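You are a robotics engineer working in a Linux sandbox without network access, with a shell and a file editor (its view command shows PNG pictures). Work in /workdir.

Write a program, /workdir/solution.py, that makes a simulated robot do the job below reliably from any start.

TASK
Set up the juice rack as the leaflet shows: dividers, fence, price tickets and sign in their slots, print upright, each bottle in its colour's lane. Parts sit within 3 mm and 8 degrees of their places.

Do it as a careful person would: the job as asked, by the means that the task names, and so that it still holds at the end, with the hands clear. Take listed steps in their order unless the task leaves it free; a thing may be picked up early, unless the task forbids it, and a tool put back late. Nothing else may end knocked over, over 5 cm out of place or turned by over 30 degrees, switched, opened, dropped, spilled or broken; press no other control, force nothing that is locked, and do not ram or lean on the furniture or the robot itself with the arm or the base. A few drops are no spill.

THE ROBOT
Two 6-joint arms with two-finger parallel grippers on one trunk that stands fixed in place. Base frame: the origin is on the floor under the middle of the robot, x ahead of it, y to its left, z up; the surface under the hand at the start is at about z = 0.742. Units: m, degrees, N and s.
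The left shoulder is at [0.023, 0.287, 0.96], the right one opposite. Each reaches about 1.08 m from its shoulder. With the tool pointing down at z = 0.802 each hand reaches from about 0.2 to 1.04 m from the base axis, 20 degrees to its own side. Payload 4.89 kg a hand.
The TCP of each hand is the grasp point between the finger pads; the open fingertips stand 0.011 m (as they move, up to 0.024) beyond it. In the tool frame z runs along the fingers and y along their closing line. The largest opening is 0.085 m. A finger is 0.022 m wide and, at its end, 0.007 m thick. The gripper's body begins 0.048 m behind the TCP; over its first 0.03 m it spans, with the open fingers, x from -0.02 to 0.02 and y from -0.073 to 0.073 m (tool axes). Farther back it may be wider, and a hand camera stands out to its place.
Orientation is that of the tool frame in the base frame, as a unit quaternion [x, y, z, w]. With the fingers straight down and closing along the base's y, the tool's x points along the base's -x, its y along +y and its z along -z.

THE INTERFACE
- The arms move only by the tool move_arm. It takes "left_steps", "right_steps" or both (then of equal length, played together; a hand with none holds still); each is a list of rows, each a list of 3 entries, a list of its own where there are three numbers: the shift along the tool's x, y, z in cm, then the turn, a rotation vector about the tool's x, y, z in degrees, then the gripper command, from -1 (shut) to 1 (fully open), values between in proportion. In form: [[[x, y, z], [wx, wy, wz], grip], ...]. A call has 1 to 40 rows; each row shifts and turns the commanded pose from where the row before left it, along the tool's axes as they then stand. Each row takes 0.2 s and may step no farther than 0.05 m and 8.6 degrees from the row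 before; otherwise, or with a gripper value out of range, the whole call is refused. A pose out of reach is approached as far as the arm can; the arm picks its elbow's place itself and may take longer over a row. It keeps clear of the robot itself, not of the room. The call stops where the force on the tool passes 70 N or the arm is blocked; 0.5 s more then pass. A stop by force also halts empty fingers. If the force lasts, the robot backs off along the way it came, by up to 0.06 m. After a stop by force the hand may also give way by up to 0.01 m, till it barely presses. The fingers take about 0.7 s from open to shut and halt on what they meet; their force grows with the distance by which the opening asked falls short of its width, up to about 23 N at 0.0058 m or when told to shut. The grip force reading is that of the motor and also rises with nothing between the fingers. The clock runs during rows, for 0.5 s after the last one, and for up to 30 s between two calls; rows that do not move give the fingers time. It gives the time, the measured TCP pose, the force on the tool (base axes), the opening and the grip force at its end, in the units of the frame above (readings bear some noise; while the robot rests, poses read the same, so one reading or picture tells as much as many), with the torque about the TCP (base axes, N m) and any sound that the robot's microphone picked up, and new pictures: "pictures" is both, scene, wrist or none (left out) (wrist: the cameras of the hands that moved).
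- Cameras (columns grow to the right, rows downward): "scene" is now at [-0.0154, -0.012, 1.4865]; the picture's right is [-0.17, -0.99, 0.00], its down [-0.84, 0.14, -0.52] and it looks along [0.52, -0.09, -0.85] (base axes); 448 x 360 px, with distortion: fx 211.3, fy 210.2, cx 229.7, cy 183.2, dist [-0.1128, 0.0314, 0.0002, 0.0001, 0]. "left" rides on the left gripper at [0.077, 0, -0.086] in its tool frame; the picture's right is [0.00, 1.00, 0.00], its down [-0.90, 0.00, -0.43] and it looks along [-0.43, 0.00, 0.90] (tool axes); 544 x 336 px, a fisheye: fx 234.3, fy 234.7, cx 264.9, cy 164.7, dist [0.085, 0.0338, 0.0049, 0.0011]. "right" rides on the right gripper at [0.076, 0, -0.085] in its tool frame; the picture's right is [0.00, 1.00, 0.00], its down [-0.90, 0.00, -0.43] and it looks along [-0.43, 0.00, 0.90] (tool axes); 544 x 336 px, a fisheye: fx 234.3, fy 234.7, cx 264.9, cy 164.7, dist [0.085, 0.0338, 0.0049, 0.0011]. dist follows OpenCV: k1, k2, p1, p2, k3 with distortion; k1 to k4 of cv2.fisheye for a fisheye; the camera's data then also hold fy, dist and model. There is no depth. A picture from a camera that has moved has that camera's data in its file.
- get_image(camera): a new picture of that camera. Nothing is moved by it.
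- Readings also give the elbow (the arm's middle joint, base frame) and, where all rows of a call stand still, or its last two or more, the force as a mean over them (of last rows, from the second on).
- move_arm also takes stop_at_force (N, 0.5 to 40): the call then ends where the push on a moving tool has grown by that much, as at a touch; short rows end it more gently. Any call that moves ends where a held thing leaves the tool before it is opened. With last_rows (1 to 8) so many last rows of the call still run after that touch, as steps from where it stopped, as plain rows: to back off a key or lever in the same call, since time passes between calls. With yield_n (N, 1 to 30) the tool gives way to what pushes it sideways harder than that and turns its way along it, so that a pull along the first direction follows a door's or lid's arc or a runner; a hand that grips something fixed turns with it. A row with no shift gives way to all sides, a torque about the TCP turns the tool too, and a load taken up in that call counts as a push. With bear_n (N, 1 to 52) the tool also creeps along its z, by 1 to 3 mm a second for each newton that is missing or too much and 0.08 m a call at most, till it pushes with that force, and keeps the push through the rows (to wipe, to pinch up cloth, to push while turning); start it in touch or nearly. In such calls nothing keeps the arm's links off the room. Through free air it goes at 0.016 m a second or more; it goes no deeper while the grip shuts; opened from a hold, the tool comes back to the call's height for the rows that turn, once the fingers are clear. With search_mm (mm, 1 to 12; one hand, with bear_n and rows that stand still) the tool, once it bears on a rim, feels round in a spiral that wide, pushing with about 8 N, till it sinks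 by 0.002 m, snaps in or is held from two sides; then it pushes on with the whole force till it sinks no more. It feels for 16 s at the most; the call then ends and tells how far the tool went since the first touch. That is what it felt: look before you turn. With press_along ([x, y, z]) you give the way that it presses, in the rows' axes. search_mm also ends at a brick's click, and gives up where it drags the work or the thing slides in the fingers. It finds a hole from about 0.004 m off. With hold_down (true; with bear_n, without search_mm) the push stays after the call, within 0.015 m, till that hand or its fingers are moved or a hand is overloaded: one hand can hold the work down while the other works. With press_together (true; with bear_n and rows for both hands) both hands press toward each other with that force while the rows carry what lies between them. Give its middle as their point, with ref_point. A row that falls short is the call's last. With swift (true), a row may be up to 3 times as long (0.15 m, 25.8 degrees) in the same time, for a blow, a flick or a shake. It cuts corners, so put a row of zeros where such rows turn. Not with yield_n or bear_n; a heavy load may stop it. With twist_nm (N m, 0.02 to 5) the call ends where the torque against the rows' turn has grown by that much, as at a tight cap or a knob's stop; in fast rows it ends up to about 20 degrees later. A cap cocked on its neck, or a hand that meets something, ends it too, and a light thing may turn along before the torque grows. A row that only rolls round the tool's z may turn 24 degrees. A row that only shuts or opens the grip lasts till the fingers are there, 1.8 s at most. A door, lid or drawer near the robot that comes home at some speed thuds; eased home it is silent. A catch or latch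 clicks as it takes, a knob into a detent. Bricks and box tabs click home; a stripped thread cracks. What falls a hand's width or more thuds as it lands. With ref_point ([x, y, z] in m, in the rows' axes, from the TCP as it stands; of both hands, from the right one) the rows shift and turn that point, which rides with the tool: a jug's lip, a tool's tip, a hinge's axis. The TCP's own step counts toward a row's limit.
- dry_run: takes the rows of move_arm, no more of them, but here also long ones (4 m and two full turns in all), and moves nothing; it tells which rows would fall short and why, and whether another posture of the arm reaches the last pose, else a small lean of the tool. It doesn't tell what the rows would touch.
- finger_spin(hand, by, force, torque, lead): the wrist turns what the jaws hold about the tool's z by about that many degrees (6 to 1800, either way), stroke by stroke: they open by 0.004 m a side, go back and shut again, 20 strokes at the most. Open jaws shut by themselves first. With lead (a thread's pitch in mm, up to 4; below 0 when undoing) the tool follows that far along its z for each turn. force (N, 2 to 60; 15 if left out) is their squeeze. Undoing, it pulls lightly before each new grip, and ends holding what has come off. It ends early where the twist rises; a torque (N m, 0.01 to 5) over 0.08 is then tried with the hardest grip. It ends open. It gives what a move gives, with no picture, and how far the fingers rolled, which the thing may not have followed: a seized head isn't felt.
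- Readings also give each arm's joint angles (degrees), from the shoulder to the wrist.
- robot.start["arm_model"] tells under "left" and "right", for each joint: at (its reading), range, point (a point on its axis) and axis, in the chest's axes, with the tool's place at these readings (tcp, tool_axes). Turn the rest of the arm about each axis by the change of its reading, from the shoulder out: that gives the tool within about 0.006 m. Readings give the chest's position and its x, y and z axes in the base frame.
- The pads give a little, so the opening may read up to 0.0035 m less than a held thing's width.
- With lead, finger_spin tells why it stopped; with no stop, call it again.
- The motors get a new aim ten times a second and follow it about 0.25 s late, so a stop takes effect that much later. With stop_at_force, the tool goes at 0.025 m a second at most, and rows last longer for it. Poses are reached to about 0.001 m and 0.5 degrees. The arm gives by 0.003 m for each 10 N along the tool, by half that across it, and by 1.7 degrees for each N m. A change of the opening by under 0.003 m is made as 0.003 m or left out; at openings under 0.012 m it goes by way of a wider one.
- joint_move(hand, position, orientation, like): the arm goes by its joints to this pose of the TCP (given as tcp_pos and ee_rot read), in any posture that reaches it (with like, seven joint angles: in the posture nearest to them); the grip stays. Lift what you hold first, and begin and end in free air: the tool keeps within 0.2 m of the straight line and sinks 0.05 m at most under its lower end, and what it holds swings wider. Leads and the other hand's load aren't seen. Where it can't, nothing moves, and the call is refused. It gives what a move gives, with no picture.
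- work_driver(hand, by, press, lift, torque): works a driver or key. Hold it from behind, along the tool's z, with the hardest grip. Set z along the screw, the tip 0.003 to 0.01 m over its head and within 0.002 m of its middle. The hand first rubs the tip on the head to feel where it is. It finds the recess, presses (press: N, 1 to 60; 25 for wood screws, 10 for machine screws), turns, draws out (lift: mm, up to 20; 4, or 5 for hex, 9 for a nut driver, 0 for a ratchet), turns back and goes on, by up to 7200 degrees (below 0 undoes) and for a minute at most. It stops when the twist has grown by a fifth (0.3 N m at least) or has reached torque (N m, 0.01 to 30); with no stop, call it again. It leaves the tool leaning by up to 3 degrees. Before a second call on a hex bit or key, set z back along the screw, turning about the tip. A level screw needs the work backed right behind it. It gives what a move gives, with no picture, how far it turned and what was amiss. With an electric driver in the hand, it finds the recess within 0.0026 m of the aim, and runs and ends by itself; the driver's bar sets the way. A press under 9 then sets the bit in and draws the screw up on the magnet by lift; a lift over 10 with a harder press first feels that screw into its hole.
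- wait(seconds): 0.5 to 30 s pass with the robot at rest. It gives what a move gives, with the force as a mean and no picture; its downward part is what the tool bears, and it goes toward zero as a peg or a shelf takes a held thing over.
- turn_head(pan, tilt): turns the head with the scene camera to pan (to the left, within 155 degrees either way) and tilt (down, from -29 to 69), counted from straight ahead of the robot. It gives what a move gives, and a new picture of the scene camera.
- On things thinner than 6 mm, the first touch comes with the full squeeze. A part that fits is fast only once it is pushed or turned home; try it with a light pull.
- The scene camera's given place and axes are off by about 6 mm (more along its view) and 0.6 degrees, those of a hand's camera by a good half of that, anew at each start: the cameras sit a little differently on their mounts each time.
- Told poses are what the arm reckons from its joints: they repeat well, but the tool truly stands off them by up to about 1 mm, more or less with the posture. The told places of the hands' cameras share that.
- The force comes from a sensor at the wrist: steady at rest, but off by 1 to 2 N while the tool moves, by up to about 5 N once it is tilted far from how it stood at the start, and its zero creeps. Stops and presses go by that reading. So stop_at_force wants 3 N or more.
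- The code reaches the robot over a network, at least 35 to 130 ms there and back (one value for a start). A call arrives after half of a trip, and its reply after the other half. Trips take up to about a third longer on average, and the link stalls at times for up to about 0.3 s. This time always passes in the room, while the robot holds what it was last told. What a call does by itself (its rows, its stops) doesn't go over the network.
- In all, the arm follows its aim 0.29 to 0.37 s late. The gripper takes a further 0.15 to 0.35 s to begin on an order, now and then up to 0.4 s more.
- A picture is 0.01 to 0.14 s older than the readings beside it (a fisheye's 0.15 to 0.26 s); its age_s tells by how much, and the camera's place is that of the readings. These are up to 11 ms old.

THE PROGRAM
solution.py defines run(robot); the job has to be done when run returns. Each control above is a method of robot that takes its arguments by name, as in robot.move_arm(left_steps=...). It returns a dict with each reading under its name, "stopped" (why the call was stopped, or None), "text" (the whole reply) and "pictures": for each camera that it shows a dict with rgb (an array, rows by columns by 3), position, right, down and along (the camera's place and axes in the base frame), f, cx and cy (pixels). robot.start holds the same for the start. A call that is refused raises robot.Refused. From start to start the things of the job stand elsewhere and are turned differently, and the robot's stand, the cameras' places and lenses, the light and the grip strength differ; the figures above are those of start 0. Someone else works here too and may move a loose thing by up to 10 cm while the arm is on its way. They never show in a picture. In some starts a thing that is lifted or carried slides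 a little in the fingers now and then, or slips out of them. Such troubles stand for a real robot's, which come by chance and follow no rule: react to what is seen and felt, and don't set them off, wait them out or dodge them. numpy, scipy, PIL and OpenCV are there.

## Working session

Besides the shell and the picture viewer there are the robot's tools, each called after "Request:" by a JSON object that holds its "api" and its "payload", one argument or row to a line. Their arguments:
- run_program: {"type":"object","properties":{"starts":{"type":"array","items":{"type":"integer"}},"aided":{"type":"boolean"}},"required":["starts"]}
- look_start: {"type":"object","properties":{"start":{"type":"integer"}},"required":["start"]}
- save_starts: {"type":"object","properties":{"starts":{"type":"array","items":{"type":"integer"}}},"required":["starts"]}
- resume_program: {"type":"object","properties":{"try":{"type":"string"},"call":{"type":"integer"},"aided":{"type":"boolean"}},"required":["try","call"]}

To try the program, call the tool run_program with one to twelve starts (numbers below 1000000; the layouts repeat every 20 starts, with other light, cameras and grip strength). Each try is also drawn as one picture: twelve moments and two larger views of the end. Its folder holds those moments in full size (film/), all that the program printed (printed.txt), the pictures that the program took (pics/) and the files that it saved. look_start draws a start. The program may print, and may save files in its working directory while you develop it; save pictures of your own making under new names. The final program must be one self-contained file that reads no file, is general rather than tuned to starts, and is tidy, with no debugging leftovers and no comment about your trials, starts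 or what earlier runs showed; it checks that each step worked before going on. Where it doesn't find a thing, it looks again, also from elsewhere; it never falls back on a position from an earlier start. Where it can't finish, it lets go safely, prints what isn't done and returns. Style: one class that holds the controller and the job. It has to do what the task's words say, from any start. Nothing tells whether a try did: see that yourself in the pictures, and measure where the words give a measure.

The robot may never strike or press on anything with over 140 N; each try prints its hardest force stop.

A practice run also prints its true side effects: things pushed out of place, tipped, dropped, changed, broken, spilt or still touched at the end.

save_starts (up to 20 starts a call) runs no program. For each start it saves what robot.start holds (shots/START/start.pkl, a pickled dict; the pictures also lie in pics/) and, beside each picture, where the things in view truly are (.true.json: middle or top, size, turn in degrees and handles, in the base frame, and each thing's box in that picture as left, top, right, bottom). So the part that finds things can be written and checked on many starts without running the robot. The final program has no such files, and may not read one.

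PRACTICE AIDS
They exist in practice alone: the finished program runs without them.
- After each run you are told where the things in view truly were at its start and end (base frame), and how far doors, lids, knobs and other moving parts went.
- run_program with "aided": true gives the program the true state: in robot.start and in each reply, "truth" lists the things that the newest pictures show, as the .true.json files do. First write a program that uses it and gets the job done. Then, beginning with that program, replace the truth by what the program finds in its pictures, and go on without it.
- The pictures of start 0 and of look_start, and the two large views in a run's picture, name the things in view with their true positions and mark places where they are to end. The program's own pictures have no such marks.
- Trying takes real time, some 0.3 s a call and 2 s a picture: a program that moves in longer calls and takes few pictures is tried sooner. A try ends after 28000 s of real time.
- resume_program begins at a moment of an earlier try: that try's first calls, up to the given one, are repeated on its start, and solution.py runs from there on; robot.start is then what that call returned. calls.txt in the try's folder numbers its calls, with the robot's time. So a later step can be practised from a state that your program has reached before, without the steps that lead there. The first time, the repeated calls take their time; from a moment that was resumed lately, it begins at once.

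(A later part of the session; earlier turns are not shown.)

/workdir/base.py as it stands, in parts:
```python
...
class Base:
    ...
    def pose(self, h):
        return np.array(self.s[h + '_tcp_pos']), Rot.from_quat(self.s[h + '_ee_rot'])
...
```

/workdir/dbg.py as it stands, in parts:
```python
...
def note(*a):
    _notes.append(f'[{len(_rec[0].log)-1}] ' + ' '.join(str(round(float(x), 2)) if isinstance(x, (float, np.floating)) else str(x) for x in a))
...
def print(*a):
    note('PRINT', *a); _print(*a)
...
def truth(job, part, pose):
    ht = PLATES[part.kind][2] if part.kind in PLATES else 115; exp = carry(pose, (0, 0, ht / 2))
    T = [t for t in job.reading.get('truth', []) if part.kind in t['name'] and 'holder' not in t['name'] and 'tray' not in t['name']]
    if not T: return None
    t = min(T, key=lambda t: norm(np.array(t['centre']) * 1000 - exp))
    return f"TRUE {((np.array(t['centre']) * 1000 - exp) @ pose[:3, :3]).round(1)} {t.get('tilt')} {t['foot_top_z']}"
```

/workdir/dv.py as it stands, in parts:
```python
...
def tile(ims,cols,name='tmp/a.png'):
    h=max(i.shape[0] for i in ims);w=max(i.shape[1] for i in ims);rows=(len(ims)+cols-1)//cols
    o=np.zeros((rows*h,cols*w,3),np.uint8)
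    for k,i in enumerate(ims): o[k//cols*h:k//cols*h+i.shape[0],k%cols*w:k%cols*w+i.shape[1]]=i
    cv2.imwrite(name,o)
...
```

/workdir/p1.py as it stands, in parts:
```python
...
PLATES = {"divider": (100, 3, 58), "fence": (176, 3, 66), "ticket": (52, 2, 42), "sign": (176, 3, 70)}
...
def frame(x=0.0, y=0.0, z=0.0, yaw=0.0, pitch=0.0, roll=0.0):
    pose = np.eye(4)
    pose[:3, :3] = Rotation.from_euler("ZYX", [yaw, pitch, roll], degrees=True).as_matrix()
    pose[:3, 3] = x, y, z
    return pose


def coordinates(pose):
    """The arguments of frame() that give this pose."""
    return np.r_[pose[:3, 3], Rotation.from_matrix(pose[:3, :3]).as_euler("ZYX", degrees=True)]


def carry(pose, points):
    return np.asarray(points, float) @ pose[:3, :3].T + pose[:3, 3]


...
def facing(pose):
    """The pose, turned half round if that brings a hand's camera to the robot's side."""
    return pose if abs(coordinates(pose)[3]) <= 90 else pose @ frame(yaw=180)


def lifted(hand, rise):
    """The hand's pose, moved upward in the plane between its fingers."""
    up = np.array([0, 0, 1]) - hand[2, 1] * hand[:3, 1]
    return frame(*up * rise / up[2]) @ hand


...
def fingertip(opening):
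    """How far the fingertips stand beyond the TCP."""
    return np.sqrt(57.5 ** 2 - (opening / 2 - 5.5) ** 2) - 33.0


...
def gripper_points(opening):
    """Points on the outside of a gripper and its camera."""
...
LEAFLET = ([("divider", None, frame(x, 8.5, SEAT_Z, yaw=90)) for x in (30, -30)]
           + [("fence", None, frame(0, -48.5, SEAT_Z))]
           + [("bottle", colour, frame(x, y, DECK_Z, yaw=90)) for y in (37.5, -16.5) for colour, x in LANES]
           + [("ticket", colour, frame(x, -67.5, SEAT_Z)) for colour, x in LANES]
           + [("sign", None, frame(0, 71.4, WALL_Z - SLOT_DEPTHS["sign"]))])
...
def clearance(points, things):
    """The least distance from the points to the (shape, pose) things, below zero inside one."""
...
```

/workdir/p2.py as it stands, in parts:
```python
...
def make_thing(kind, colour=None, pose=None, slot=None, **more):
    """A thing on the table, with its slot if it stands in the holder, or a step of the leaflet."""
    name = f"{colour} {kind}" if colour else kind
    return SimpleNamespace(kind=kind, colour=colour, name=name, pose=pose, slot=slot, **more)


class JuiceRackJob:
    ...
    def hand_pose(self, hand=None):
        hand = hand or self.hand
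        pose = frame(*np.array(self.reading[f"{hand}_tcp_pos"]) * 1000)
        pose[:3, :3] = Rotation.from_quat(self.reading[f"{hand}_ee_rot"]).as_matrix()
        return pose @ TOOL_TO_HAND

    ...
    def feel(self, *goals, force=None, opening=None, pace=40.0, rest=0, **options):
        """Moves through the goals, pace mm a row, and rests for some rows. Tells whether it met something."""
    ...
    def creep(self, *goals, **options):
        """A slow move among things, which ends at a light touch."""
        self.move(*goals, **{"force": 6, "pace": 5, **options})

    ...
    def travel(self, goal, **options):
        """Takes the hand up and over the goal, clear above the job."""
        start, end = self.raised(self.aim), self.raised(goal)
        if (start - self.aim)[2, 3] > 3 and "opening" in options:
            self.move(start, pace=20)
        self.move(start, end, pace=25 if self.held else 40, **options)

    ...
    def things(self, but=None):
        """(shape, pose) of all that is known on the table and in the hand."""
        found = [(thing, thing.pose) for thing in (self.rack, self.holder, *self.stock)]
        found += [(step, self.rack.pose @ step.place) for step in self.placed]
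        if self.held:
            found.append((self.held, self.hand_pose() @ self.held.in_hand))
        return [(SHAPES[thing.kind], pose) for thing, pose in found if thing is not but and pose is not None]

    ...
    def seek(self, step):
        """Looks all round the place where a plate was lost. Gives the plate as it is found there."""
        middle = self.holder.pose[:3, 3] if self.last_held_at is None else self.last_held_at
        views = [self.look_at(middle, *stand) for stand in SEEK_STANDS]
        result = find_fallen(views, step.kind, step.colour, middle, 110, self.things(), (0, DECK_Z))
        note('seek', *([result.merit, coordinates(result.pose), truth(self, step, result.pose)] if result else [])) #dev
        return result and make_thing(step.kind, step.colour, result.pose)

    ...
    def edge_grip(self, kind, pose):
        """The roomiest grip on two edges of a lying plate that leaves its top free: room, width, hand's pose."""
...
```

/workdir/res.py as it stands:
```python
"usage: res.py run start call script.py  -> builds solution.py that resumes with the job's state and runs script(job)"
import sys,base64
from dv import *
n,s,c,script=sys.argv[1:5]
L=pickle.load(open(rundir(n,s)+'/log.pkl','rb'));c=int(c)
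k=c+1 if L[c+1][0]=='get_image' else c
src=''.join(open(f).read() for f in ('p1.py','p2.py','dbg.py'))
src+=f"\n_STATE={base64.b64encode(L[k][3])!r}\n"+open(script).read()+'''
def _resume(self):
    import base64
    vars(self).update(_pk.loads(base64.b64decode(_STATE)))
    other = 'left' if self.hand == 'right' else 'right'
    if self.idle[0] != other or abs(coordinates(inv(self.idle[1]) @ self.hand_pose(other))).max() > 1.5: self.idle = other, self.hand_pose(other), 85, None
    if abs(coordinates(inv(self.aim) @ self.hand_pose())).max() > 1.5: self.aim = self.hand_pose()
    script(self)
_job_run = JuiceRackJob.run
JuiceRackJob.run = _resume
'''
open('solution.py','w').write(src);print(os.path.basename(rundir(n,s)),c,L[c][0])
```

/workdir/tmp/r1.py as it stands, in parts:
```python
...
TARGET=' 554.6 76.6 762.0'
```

Request:
{"api": "resume_program", "payload": {
  "try": "016_start19",
  "call": 31,
  "aided": true
}}

```text
start 19: the program ran to its end; ended at 181 s after 46 calls; force stops 0; side effects: none; picture: runs/018_start19/film.png
truly, at the start (base frame, m): grey juice rack middle [0.55, -0.086, 0.804], turned 155.0 degrees; red sign middle [0.519, 0.165, 0.781], turned 0.0 degrees; clear fence middle [0.519, 0.12, 0.779], turned 0.0 degrees; white divider middle [0.557, 0.075, 0.775], turned 0.0 degrees; white divider middle [0.444, 0.075, 0.775], turned 0.0 degrees; pink price ticket middle [0.354, 0.075, 0.767], turned 0.0 degrees; yellow price ticket middle [0.374, 0.165, 0.767], turned 0.0 degrees; green price ticket middle [0.374, 0.12, 0.767], turned 0.0 degrees; pink juice bottle middle [0.532, -0.247, 0.803], turned -107.0 degrees; pink juice bottle middle [0.406, -0.313, 0.803], turned -98.0 degrees; yellow juice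 bottle middle [0.469, -0.313, 0.803], turned -90.0 degrees; yellow juice bottle middle [0.406, -0.247, 0.803], turned -64.0 degrees; green juice bottle middle [0.532, -0.313, 0.803], turned -73.0 degrees; green juice bottle middle [0.469, -0.247, 0.803], turned -81.0 degrees; grey parts holder middle [0.469, 0.12, 0.75], turned -90.0 degrees; orange t-shirt middle [0.681, -0.48, 0.762], its own corners (two of the hem, then the upper outer ends) [[0.63, -0.503, 0.743], [0.685, -0.474, 0.742], [0.713, -0.542, 0.741], [0.637, -0.365, 0.741]], the middle of its top edge [0.726, -0.445, 0.742], 22% lying open
truly, at the end (base frame, m): grey juice rack middle [0.55, -0.086, 0.804], turned 155.0 degrees; red sign middle [0.519, 0.165, 0.781], turned 0.0 degrees; clear fence middle [0.519, 0.12, 0.779], turned 0.0 degrees; white divider middle [0.519, -0.081, 0.776], turned 65.0 degrees; white divider middle [0.444, 0.075, 0.775], turned 0.0 degrees; pink price ticket middle [0.354, 0.075, 0.767], turned 0.0 degrees; yellow price ticket middle [0.374, 0.165, 0.767], turned 0.0 degrees; green price ticket middle [0.374, 0.12, 0.767], turned 0.0 degrees; pink juice bottle middle [0.532, -0.247, 0.803], turned -107.0 degrees; pink juice bottle middle [0.406, -0.313, 0.803], turned -98.0 degrees; yellow juice bottle middle [0.469, -0.313, 0.803], turned -90.0 degrees; yellow juice bottle middle [0.406, -0.247, 0.803], turned -64.0 degrees; green juice bottle middle [0.532, -0.313, 0.803], turned -73.0 degrees; green juice bottle middle [0.469, -0.247, 0.803], turned -81.0 degrees; rack leaflet middle [0.836, -0.079, 0.873], turned -92.0 degrees; silver stem middle [0.6, 0.388, 0.796], turned 90.0 degrees
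real 163
```

```bash
cd /workdir && grep -v 'green\|pink\|yellow' runs/018_start19/notes.txt | cut -c1-170; python - <<'E'
from dv import *
F=sorted(glob.glob('runs/018_start19/film/*.png'));print(cv2.imread(F[0]).shape)
tile([cv2.resize(cv2.imread(f),None,fx=.75,fy=.75,interpolation=cv2.INTER_AREA) for f in F[6:10]],4)
E
```

```text
[8] seek 1.89 [558.82  66.16 759.5   -5.5    0.    90.  ] TRUE [ 1.  -0.5  0.2] 90 [0.758, 0.761]
[8] edge 3.66 58 [ 34.    16.53  29.     0.     0.   -90.  ]
[11] survey rack [553.35 -87.03 740.94 154.74   0.     0.  ] 0.9 0.93
[17] calib right [0.9, 0.68, 0.82, 0.82] [ 2.14 -5.34 -1.25  0.    0.08 -0.33] [549.86 -84.61 741.86 154.83   0.     0.  ] 0.66
[21] STOP stopped in row 15 (left hand): the force on the tool changed by as much as was asked; the commanded pose now l
[21]   pinch True [-0.59  0.11 -0.43  0.12  0.11 -0.01] [-1.3, -0.5, 1.3]
[22]   width 58.1 6.5 [-0.8, -0.4, 3.1]
[23]   width 58.1 6.9 TRUE [ 0.7 -1.1  0.3] 90 [0.776, 0.779]
[24]   offer 58.1 TRUE [ 0.6 -1.4  0. ] 44 [1.009, 1.053]
[24] divider grip -135.75 [ 0.    0.   60.24  0.    0.   -0.  ] 161.21
[27] divider seen [-0.14  0.2  -0.   -0.08  0.    0.2 ] 0.82 0.4 None
[29]    width 3.0
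[34]    track rack [ 0.34 -0.04  0.01 -0.07] 0.79 0.86
[36]    track rack [-0.25  0.22 -0.01 -0.01] 0.53 0.68
[36]       above None [ 3.01 26.84] [-0.6, -0.8, 0.5] TRUE [ 1.  -0.7 32. ] 7 [0.773, 0.842]
[37] STOP stopped in row 18 (right hand): the force on the tool changed by as much as was asked; the commanded pose now 
[37]       floor None [3.69 0.74] [-0.5, -1.2, 1.0] TRUE [ 0.1 -1.1  5. ] 7 [0.747, 0.816]
[38] STOP stopped in row 6 (right hand): the force on the tool changed by as much as was asked; the commanded pose now l
[38]       end True [2.56 0.94] [-0.5, -0.7, 0.4] TRUE [ 1.  -0.7  6. ] 7 [0.747, 0.816]
[39] STOP stopped in row 11 (right hand): the force on the tool changed by as much as was asked; the commanded pose now 
[39]       down True [ 8.48 -4.16] [-0.3, -0.8, 0.7] TRUE [-1.2 -0.6  0. ] 1 [0.747, 0.806]
[44]    track rack [ 0.37 -0.42 -0.05 -0.02] 0.55 0.79
[46]    check [ 0.49  1.04  0.01 -0.07  0.    0.8 ] 0.94 0.82 True None TRUE [1.6 1.  0. ] 0 [0.747, 0.805]
[46] True
(400, 640, 3)
```

View /workdir/tmp/a.png

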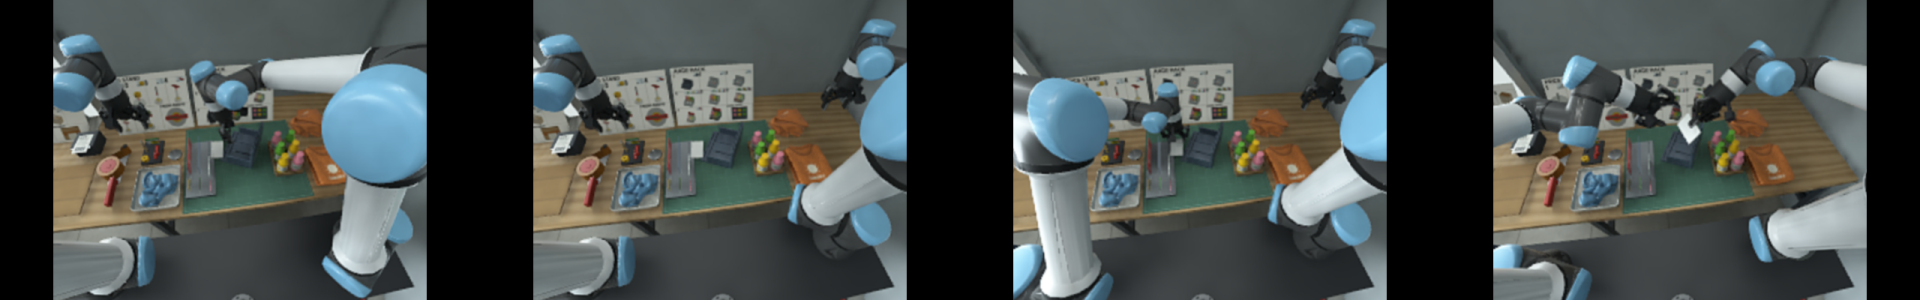

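```bash
cd /workdir && cat > tmp/r2.py <<'E'
def script(self):
    kind,colour,place=LEAFLET[0];step=make_thing(kind,colour,place=place)
    self.last_held_at=np.array([float(x) for x in TARGET.split()])
    part=self.seek(step)
    l,t,h=PLATES[kind]
    out=-part.pose[:3,2]*[1,1,0];out/=norm(out)
    for share,f in ((0.5,6),(0.5,12),(0.25,12)):
        hand=facing(frame(*carry(part.pose,(0,t/2,share*h))+(0,0,fingertip(0)),yaw=coordinates(part.pose)[3]))
        note('room',clearance(carry(hand,gripper_points(0)),self.things()))
        self.travel(hand,opening=0);self.creep(lifted(hand,15))
        self.feel(lifted(hand,-20),pace=2,force=3.5)
        note('touch',coordinates(inv(hand)@self.hand_pose()),self.reading['left_ft_force'],truth(self,part,part.pose))
        self.feel(frame(*out*15)@self.aim,pace=2,force=25,bear_n=f)
        note('drag',coordinates(inv(hand)@self.hand_pose()),self.reading['left_ft_force'],truth(self,part,part.pose),self.reading['text'][:300])
        self.feel(lifted(self.aim,30),force=20)
        note('up',coordinates(inv(hand)@self.hand_pose()),coordinates(inv(hand)@self.aim),truth(self,part,part.pose))
E
echo "TARGET='$(grep -m1 DROP runs/016_start1/notes.txt | cut -d'|' -f2)'" >> tmp/r2.py; python res.py 16 1 31 tmp/r2.py
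```

```text
016_start1 31 get_image
```

Request:
{"api": "resume_program", "payload": {
  "try": "016_start1",
  "call": 31,
  "aided": true
}}

```text
start 1: the program ran to its end; ended at 137 s after 25 calls; force stops 0; side effects: none; picture: runs/019_start1/film.png
truly, at the start (base frame, m): grey juice rack middle [0.385, -0.03, 0.804], turned -22.0 degrees; red sign middle [0.469, 0.215, 0.781], turned 0.0 degrees; clear fence middle [0.469, 0.17, 0.779], turned 0.0 degrees; white divider middle [0.507, 0.125, 0.775], turned 0.0 degrees; white divider middle [0.394, 0.125, 0.775], turned 0.0 degrees; pink price ticket middle [0.304, 0.125, 0.767], turned 0.0 degrees; yellow price ticket middle [0.324, 0.215, 0.767], turned 0.0 degrees; green price ticket middle [0.324, 0.17, 0.767], turned 0.0 degrees; pink juice bottle middle [0.51, -0.19, 0.803], turned -107.0 degrees; pink juice bottle middle [0.383, -0.255, 0.803], turned -98.0 degrees; yellow juice bottle middle [0.446, -0.256, 0.803], turned -90.0 degrees; yellow juice bottle middle [0.384, -0.189, 0.803], turned -64.0 degrees; green juice bottle middle [0.509, -0.256, 0.803], turned -73.0 degrees; green juice bottle middle [0.447, -0.19, 0.803], turned -81.0 degrees; orange t-shirt middle [0.631, -0.43, 0.762], its own corners (two of the hem, then the upper outer ends) [[0.58, -0.453, 0.743], [0.635, -0.424, 0.742], [0.663, -0.492, 0.741], [0.587, -0.315, 0.741]], the middle of its top edge [0.676, -0.395, 0.742], 22% lying open; price stand leaflet middle [0.79, 0.415, 0.873], turned -90.0 degrees
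truly, at the end (base frame, m): grey juice rack middle [0.385, -0.03, 0.804], turned -22.0 degrees; red sign middle [0.469, 0.215, 0.781], turned 0.0 degrees; clear fence middle [0.469, 0.172, 0.779], turned 0.0 degrees; white divider middle [0.506, 0.147, 0.773], turned 0.0 degrees; white divider middle [0.394, 0.125, 0.775], turned 0.0 degrees; pink price ticket middle [0.304, 0.125, 0.767], turned 0.0 degrees; yellow price ticket middle [0.324, 0.215, 0.767], turned 0.0 degrees; green price ticket middle [0.324, 0.17, 0.767], turned 0.0 degrees; pink juice bottle middle [0.51, -0.19, 0.803], turned -107.0 degrees; pink juice bottle middle [0.383, -0.255, 0.803], turned -98.0 degrees; yellow juice bottle middle [0.446, -0.256, 0.803], turned -90.0 degrees; yellow juice bottle middle [0.384, -0.189, 0.803], turned -64.0 degrees; green juice bottle middle [0.509, -0.256, 0.803], turned -73.0 degrees; green juice bottle middle [0.447, -0.19, 0.803], turned -81.0 degrees; grey parts holder middle [0.419, 0.17, 0.75], turned -90.0 degrees; silver foot middle [0.514, 0.295, 0.761], turned 90.0 degrees
real 90
```

```bash
cd /workdir && cut -c1-330 runs/019_start1/notes.txt | grep -v '^left\|^time\|^right'
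```

```text
[8] seek 1.75 [505.59 121.57 756.68 179.72  -0.12  57.49] TRUE [-0.2  0.1  1.2] 56 [0.755, 0.79]
[8] room 5.54
[11] STOP stopped in row 10 (left hand): the force on the tool changed by as much as was asked; the commanded pose now l
[11] touch [ 0.26 -0.52  1.54 -0.17  0.11 -0.  ] [0.3, -1.6, 0.9] TRUE [-0.3 -0.7  0.7] 57 [0.755, 0.789]
[12] drag [  0.03 -15.62  -8.46  -0.17   0.     0.  ] [-0.4, -0.1, 2.7] TRUE [-0.3 -0.7  0.7] 57 [0.755, 0.789] time: 105.0
rig
[13] up [ -0.17 -15.32  20.24  -0.17   0.11  -0.  ] [  0.03 -15.62  21.54  -0.17   0.     0.  ] TRUE [-0.2  0.1  1.2] 56 [0.755, 0.79]
[13] room 5.54
[17] STOP stopped in row 10 (left hand): the force on the tool changed by as much as was asked; the commanded pose now l
[17] touch [ 0.56  0.18  1.74 -0.17  0.11 -0.  ] [-0.4, -1.7, 0.8] TRUE [-0.3 -0.7  0.7] 57 [0.755, 0.789]
[18] drag [  0.33 -14.32  -7.76  -0.17   0.     0.11] [-0.1, 0.0, 2.9] TRUE [-0.3 -0.7  0.7] 57 [0.755, 0.789] time: 119.6
[19] up [  0.03 -14.22  20.64  -0.17   0.11  -0.  ] [  0.33 -14.38  22.24  -0.17   0.     0.11] TRUE [-0.2  0.1  1.2] 56 [0.755, 0.79]
[19] room 3.09
[23] STOP stopped in row 10 (left hand): the force on the tool changed by as much as was asked; the commanded pose now l
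[23] touch [ 0.24 -1.19  0.93 -0.17  0.11 -0.  ] [0.2, -1.7, 0.8] TRUE [-0.3 -0.7  0.7] 57 [0.755, 0.789]
[24] drag [  0.41 -14.99  -8.17  -0.06   0.     0.  ] [0.5, 1.1, 4.2] TRUE [-0.2  0.1  1.2] 56 [0.755, 0.79] time: 134.7
[25] up [  0.01 -15.79  20.13  -0.06   0.     0.  ] [  0.41 -14.99  21.83  -0.06   0.     0.  ] TRUE [-0.2  0.1  1.2] 56 [0.755, 0.79]
```

```bash
cd /workdir && cat > tmp/r2.py <<'E'
def script(self):
    kind,colour,place=LEAFLET[0]
    part=make_thing(kind,None,frame(505.59,121.57,756.68,179.72,-0.12,57.49))
    l,t,h=PLATES[kind]
    hand=facing(frame(*carry(part.pose,(0,t/2,.45*h))+(0,0,fingertip(0)),yaw=coordinates(part.pose)[3]))
    self.travel(hand,opening=0);self.creep(lifted(hand,15))
    self.feel(lifted(hand,-20),pace=2,force=3.5)
    for d in ((6,0,-1.5),(6,0,0),(3,3,0),(6,0,0),(0,-5,-1.5),(0,-5,-2.5)):
        self.feel(frame(*d)@self.aim,pace=1.5,force=20,rest=2)
        note('drag',d,coordinates(inv(hand)@self.hand_pose())[:3],self.reading['left_ft_force'],truth(self,part,part.pose),[(t['centre'],t.get('turn')) for t in self.reading['truth'] if 'divider' in t['name']][0])
    for d in ((0,-10),(0,-10),(0,-10)):
        self.feel(frame(*d)@self.aim,pace=2,force=25,bear_n=6)
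        note('drag',d,coordinates(inv(hand)@self.hand_pose())[:3],self.reading['left_ft_force'],truth(self,part,part.pose),[(t['centre'],t.get('turn')) for t in self.reading['truth'] if 'divider' in t['name']][0])
    self.feel(lifted(self.aim,30),force=20)
E
python res.py 16 1 31 tmp/r2.py
```

```text
016_start1 31 get_image
```

Request:
{"api": "resume_program", "payload": {
  "try": "016_start1",
  "call": 31,
  "aided": true
}}

```text
start 1: the program ran to its end; ended at 94 s after 13 calls; force stops 0; side effects: none; picture: runs/020_start1/film.png
truly, at the start (base frame, m): grey juice rack middle [0.385, -0.03, 0.804], turned -22.0 degrees; red sign middle [0.469, 0.215, 0.781], turned 0.0 degrees; clear fence middle [0.469, 0.17, 0.779], turned 0.0 degrees; white divider middle [0.507, 0.125, 0.775], turned 0.0 degrees; white divider middle [0.394, 0.125, 0.775], turned 0.0 degrees; pink price ticket middle [0.304, 0.125, 0.767], turned 0.0 degrees; yellow price ticket middle [0.324, 0.215, 0.767], turned 0.0 degrees; green price ticket middle [0.324, 0.17, 0.767], turned 0.0 degrees; pink juice bottle middle [0.51, -0.19, 0.803], turned -107.0 degrees; pink juice bottle middle [0.383, -0.255, 0.803], turned -98.0 degrees; yellow juice bottle middle [0.446, -0.256, 0.803], turned -90.0 degrees; yellow juice bottle middle [0.384, -0.189, 0.803], turned -64.0 degrees; green juice bottle middle [0.509, -0.256, 0.803], turned -73.0 degrees; green juice bottle middle [0.447, -0.19, 0.803], turned -81.0 degrees; orange t-shirt middle [0.631, -0.43, 0.762], its own corners (two of the hem, then the upper outer ends) [[0.58, -0.453, 0.743], [0.635, -0.424, 0.742], [0.663, -0.492, 0.741], [0.587, -0.315, 0.741]], the middle of its top edge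 [0.676, -0.395, 0.742], 22% lying open; price stand leaflet middle [0.79, 0.415, 0.873], turned -90.0 degrees
truly, at the end (base frame, m): grey juice rack middle [0.385, -0.03, 0.804], turned -22.0 degrees; red sign middle [0.469, 0.215, 0.781], turned 0.0 degrees; clear fence middle [0.469, 0.173, 0.779], turned 0.0 degrees; white divider middle [0.508, 0.148, 0.773], turned 0.0 degrees; white divider middle [0.394, 0.125, 0.775], turned 0.0 degrees; pink price ticket middle [0.304, 0.125, 0.767], turned 0.0 degrees; yellow price ticket middle [0.324, 0.215, 0.767], turned 0.0 degrees; green price ticket middle [0.324, 0.17, 0.767], turned 0.0 degrees; pink juice bottle middle [0.51, -0.19, 0.803], turned -107.0 degrees; pink juice bottle middle [0.383, -0.255, 0.803], turned -98.0 degrees; yellow juice bottle middle [0.446, -0.256, 0.803], turned -90.0 degrees; yellow juice bottle middle [0.384, -0.189, 0.803], turned -64.0 degrees; green juice bottle middle [0.509, -0.256, 0.803], turned -73.0 degrees; green juice bottle middle [0.447, -0.19, 0.803], turned -81.0 degrees; grey parts holder middle [0.419, 0.17, 0.75], turned -90.0 degrees; silver foot middle [0.514, 0.295, 0.761], turned 90.0 degrees
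real 50
```

```bash
cd /workdir && cut -c1-230 runs/020_start1/notes.txt
```

```text
[3] STOP stopped in row 9 (left hand): the force on the tool changed by as much as was asked; the commanded pose now li
[4] drag (6, 0, -1.5) [ 6.28 -0.24  1.39] [-0.3, -3.0, 2.0] TRUE [-0.3 -0.7  0.7] 57 [0.755, 0.789] ([0.506, 0.147, 0.772], None)
[5] drag (6, 0, 0) [11.77  0.18  1.59] [-2.1, -2.0, 2.5] TRUE [-1.3 -0.7  0.7] 57 [0.755, 0.789] ([0.507, 0.147, 0.772], None)
[6] drag (3, 3, 0) [14.57  1.9   1.79] [-3.6, -5.6, 4.9] TRUE [-1.2 -1.3  1.5] 57 [0.755, 0.789] ([0.507, 0.148, 0.772], None)
[7] drag (6, 0, 0) [20.56  2.83  1.99] [-4.1, -4.6, 5.3] TRUE [-2.2 -1.3  1.5] 57 [0.755, 0.789] ([0.508, 0.148, 0.772], None)
[8] drag (0, -5, -1.5) [21.98 -0.97  0.09] [-0.8, -0.3, 3.9] TRUE [-2.2 -1.3  1.5] 57 [0.755, 0.789] ([0.508, 0.148, 0.772], None)
[9] drag (0, -5, -2.5) [21.9  -5.77 -2.81] [0.2, 0.0, 2.2] TRUE [-2.2 -1.3  1.5] 57 [0.755, 0.789] ([0.508, 0.148, 0.772], None)
[10] drag (0, -10) [ 20.95 -16.17  -9.11] [0.0, -0.1, 0.3] TRUE [-2.2 -1.3  1.5] 57 [0.755, 0.789] ([0.508, 0.148, 0.772], None)
[11] drag (0, -10) [ 21.6  -25.77 -14.71] [-1.0, 1.8, 2.8] TRUE [-2.2 -1.3  1.5] 57 [0.755, 0.789] ([0.508, 0.148, 0.772], None)
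[12] drag (0, -10) [ 21.05 -34.97 -14.71] [-1.2, 3.9, 6.5] TRUE [-2.2 -1.3  1.5] 57 [0.755, 0.789] ([0.508, 0.148, 0.772], None)
```

```bash
cd /workdir && cat > tmp/r2.py <<'E'
def script(self):
    kind,colour,place=LEAFLET[1];step=make_thing(kind,colour,place=place)
    self.last_held_at=np.r_[(self.rack.pose@place)[:2,3],758]
    part=self.seek(step)
    l,t,h=PLATES[kind]
    for d in range(0,40,5): note('edge',d,self.edge_grip(kind,frame(*self.rack.pose[:3,0]*d)@part.pose)[0])
    hand=facing(frame(*carry(part.pose,(0,t/2,.5*h))+(0,0,fingertip(0)),yaw=coordinates(part.pose)[3]))
    note('room',clearance(carry(hand@frame(z=10),gripper_points(0)),self.things()))
    self.travel(hand,opening=0);self.creep(lifted(hand,15))
    self.feel(lifted(hand,-20),pace=2,force=3.5)
    for d in (10,10):
        self.feel(frame(*self.rack.pose[:3,0]*d)@self.aim,pace=2,force=25,bear_n=6)
        note('drag',d,coordinates(inv(hand)@self.hand_pose())[:3],self.reading['left_ft_force'],truth(self,part,part.pose))
    self.feel(lifted(self.aim,30),force=20)
    note(truth(self,part,part.pose))
E
python res.py 17 32 53 tmp/r2.py
```

```text
017_start32 53 get_image
```

Request:
{"api": "resume_program", "payload": {
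  "try": "017_start32",
  "call": 53,
  "aided": true
}}

```text
start 32: the program ran to its end; ended at 162 s after 14 calls; force stops 0; side effects: none; picture: runs/021_start32/film.png
truly, at the start (base frame, m): grey juice rack middle [0.585, -0.076, 0.804], turned 22.0 degrees; red sign middle [0.566, 0.161, 0.781], turned 1.0 degrees; clear fence middle [0.568, 0.116, 0.779], turned 1.0 degrees; white divider middle [0.607, 0.072, 0.775], turned 1.0 degrees; white divider middle [0.494, 0.069, 0.775], turned 1.0 degrees; pink price ticket middle [0.404, 0.067, 0.767], turned 1.0 degrees; yellow price ticket middle [0.422, 0.157, 0.767], turned 1.0 degrees; green price ticket middle [0.423, 0.112, 0.767], turned 1.0 degrees; pink juice bottle middle [0.579, -0.239, 0.803], turned -105.0 degrees; pink juice bottle middle [0.456, -0.309, 0.803], turned -96.0 degrees; yellow juice bottle middle [0.519, -0.307, 0.803], turned -88.0 degrees; yellow juice bottle middle [0.453, -0.243, 0.803], turned -62.0 degrees; green juice bottle middle [0.582, -0.305, 0.803], turned -71.0 degrees; green juice bottle middle [0.516, -0.241, 0.803], turned -79.0 degrees; orange t-shirt middle [0.731, -0.48, 0.762], its own corners (two of the hem, then the upper outer ends) [[0.68, -0.503, 0.743], [0.735, -0.474, 0.742], [0.763, -0.542, 0.741], [0.687, -0.365, 0.741]], the middle of its top edge [0.776, -0.445, 0.742], 22% lying open; grey parts holder middle [0.518, 0.115, 0.75], turned -89.0 degrees
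truly, at the end (base frame, m): grey juice rack middle [0.585, -0.076, 0.804], turned 22.0 degrees; red sign middle [0.566, 0.161, 0.781], turned 1.0 degrees; clear fence middle [0.568, 0.116, 0.779], turned 1.0 degrees; white divider middle [0.609, -0.057, 0.776], turned -69.0 degrees; white divider middle [0.542, -0.079, 0.759], turned -67.0 degrees; pink price ticket middle [0.404, 0.067, 0.767], turned 1.0 degrees; yellow price ticket middle [0.422, 0.157, 0.767], turned 1.0 degrees; green price ticket middle [0.423, 0.112, 0.767], turned 1.0 degrees; pink juice bottle middle [0.579, -0.239, 0.803], turned -105.0 degrees; pink juice bottle middle [0.456, -0.309, 0.803], turned -96.0 degrees; yellow juice bottle middle [0.519, -0.307, 0.803], turned -88.0 degrees; yellow juice bottle middle [0.453, -0.243, 0.803], turned -62.0 degrees; green juice bottle middle [0.582, -0.305, 0.803], turned -71.0 degrees; green juice bottle middle [0.516, -0.241, 0.803], turned -79.0 degrees; grey parts holder middle [0.518, 0.115, 0.75], turned -89.0 degrees; bottle tray middle [0.517, -0.274, 0.756], turned -88.0 degrees
real 62
```

```bash
cd /workdir && cut -c1-230 runs/021_start32/notes.txt
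```

```text
[8] seek 1.89 [551.48 -74.19 759.5  -67.71   0.    90.  ] TRUE [ 0.9 -0.5 -0. ] 90 [0.758, 0.761]
[8] edge 0 -2.48
[8] edge 5 -2.34
[8] edge 10 -2.8
[8] edge 15 0.14
[8] edge 20 3.2
[8] edge 25 1.94
[8] edge 30 1.33
[8] edge 35 0.66
[8] room 11.24
[11] STOP stopped in row 12 (left hand): the force on the tool changed by as much as was asked; the commanded pose now l
[12] drag 10 [ 0.35  9.53 -1.34] [-2.3, -1.4, 7.0] TRUE [ 1.1 -0.5 -8.6] 90 [0.758, 0.761]
[13] drag 10 [ 0.37 19.58 -1.34] [-2.5, -1.5, 7.1] TRUE [  0.9  -0.5 -18.4] 90 [0.758, 0.761]
[14] TRUE [  0.9  -0.5 -18.4] 90 [0.758, 0.761]
```

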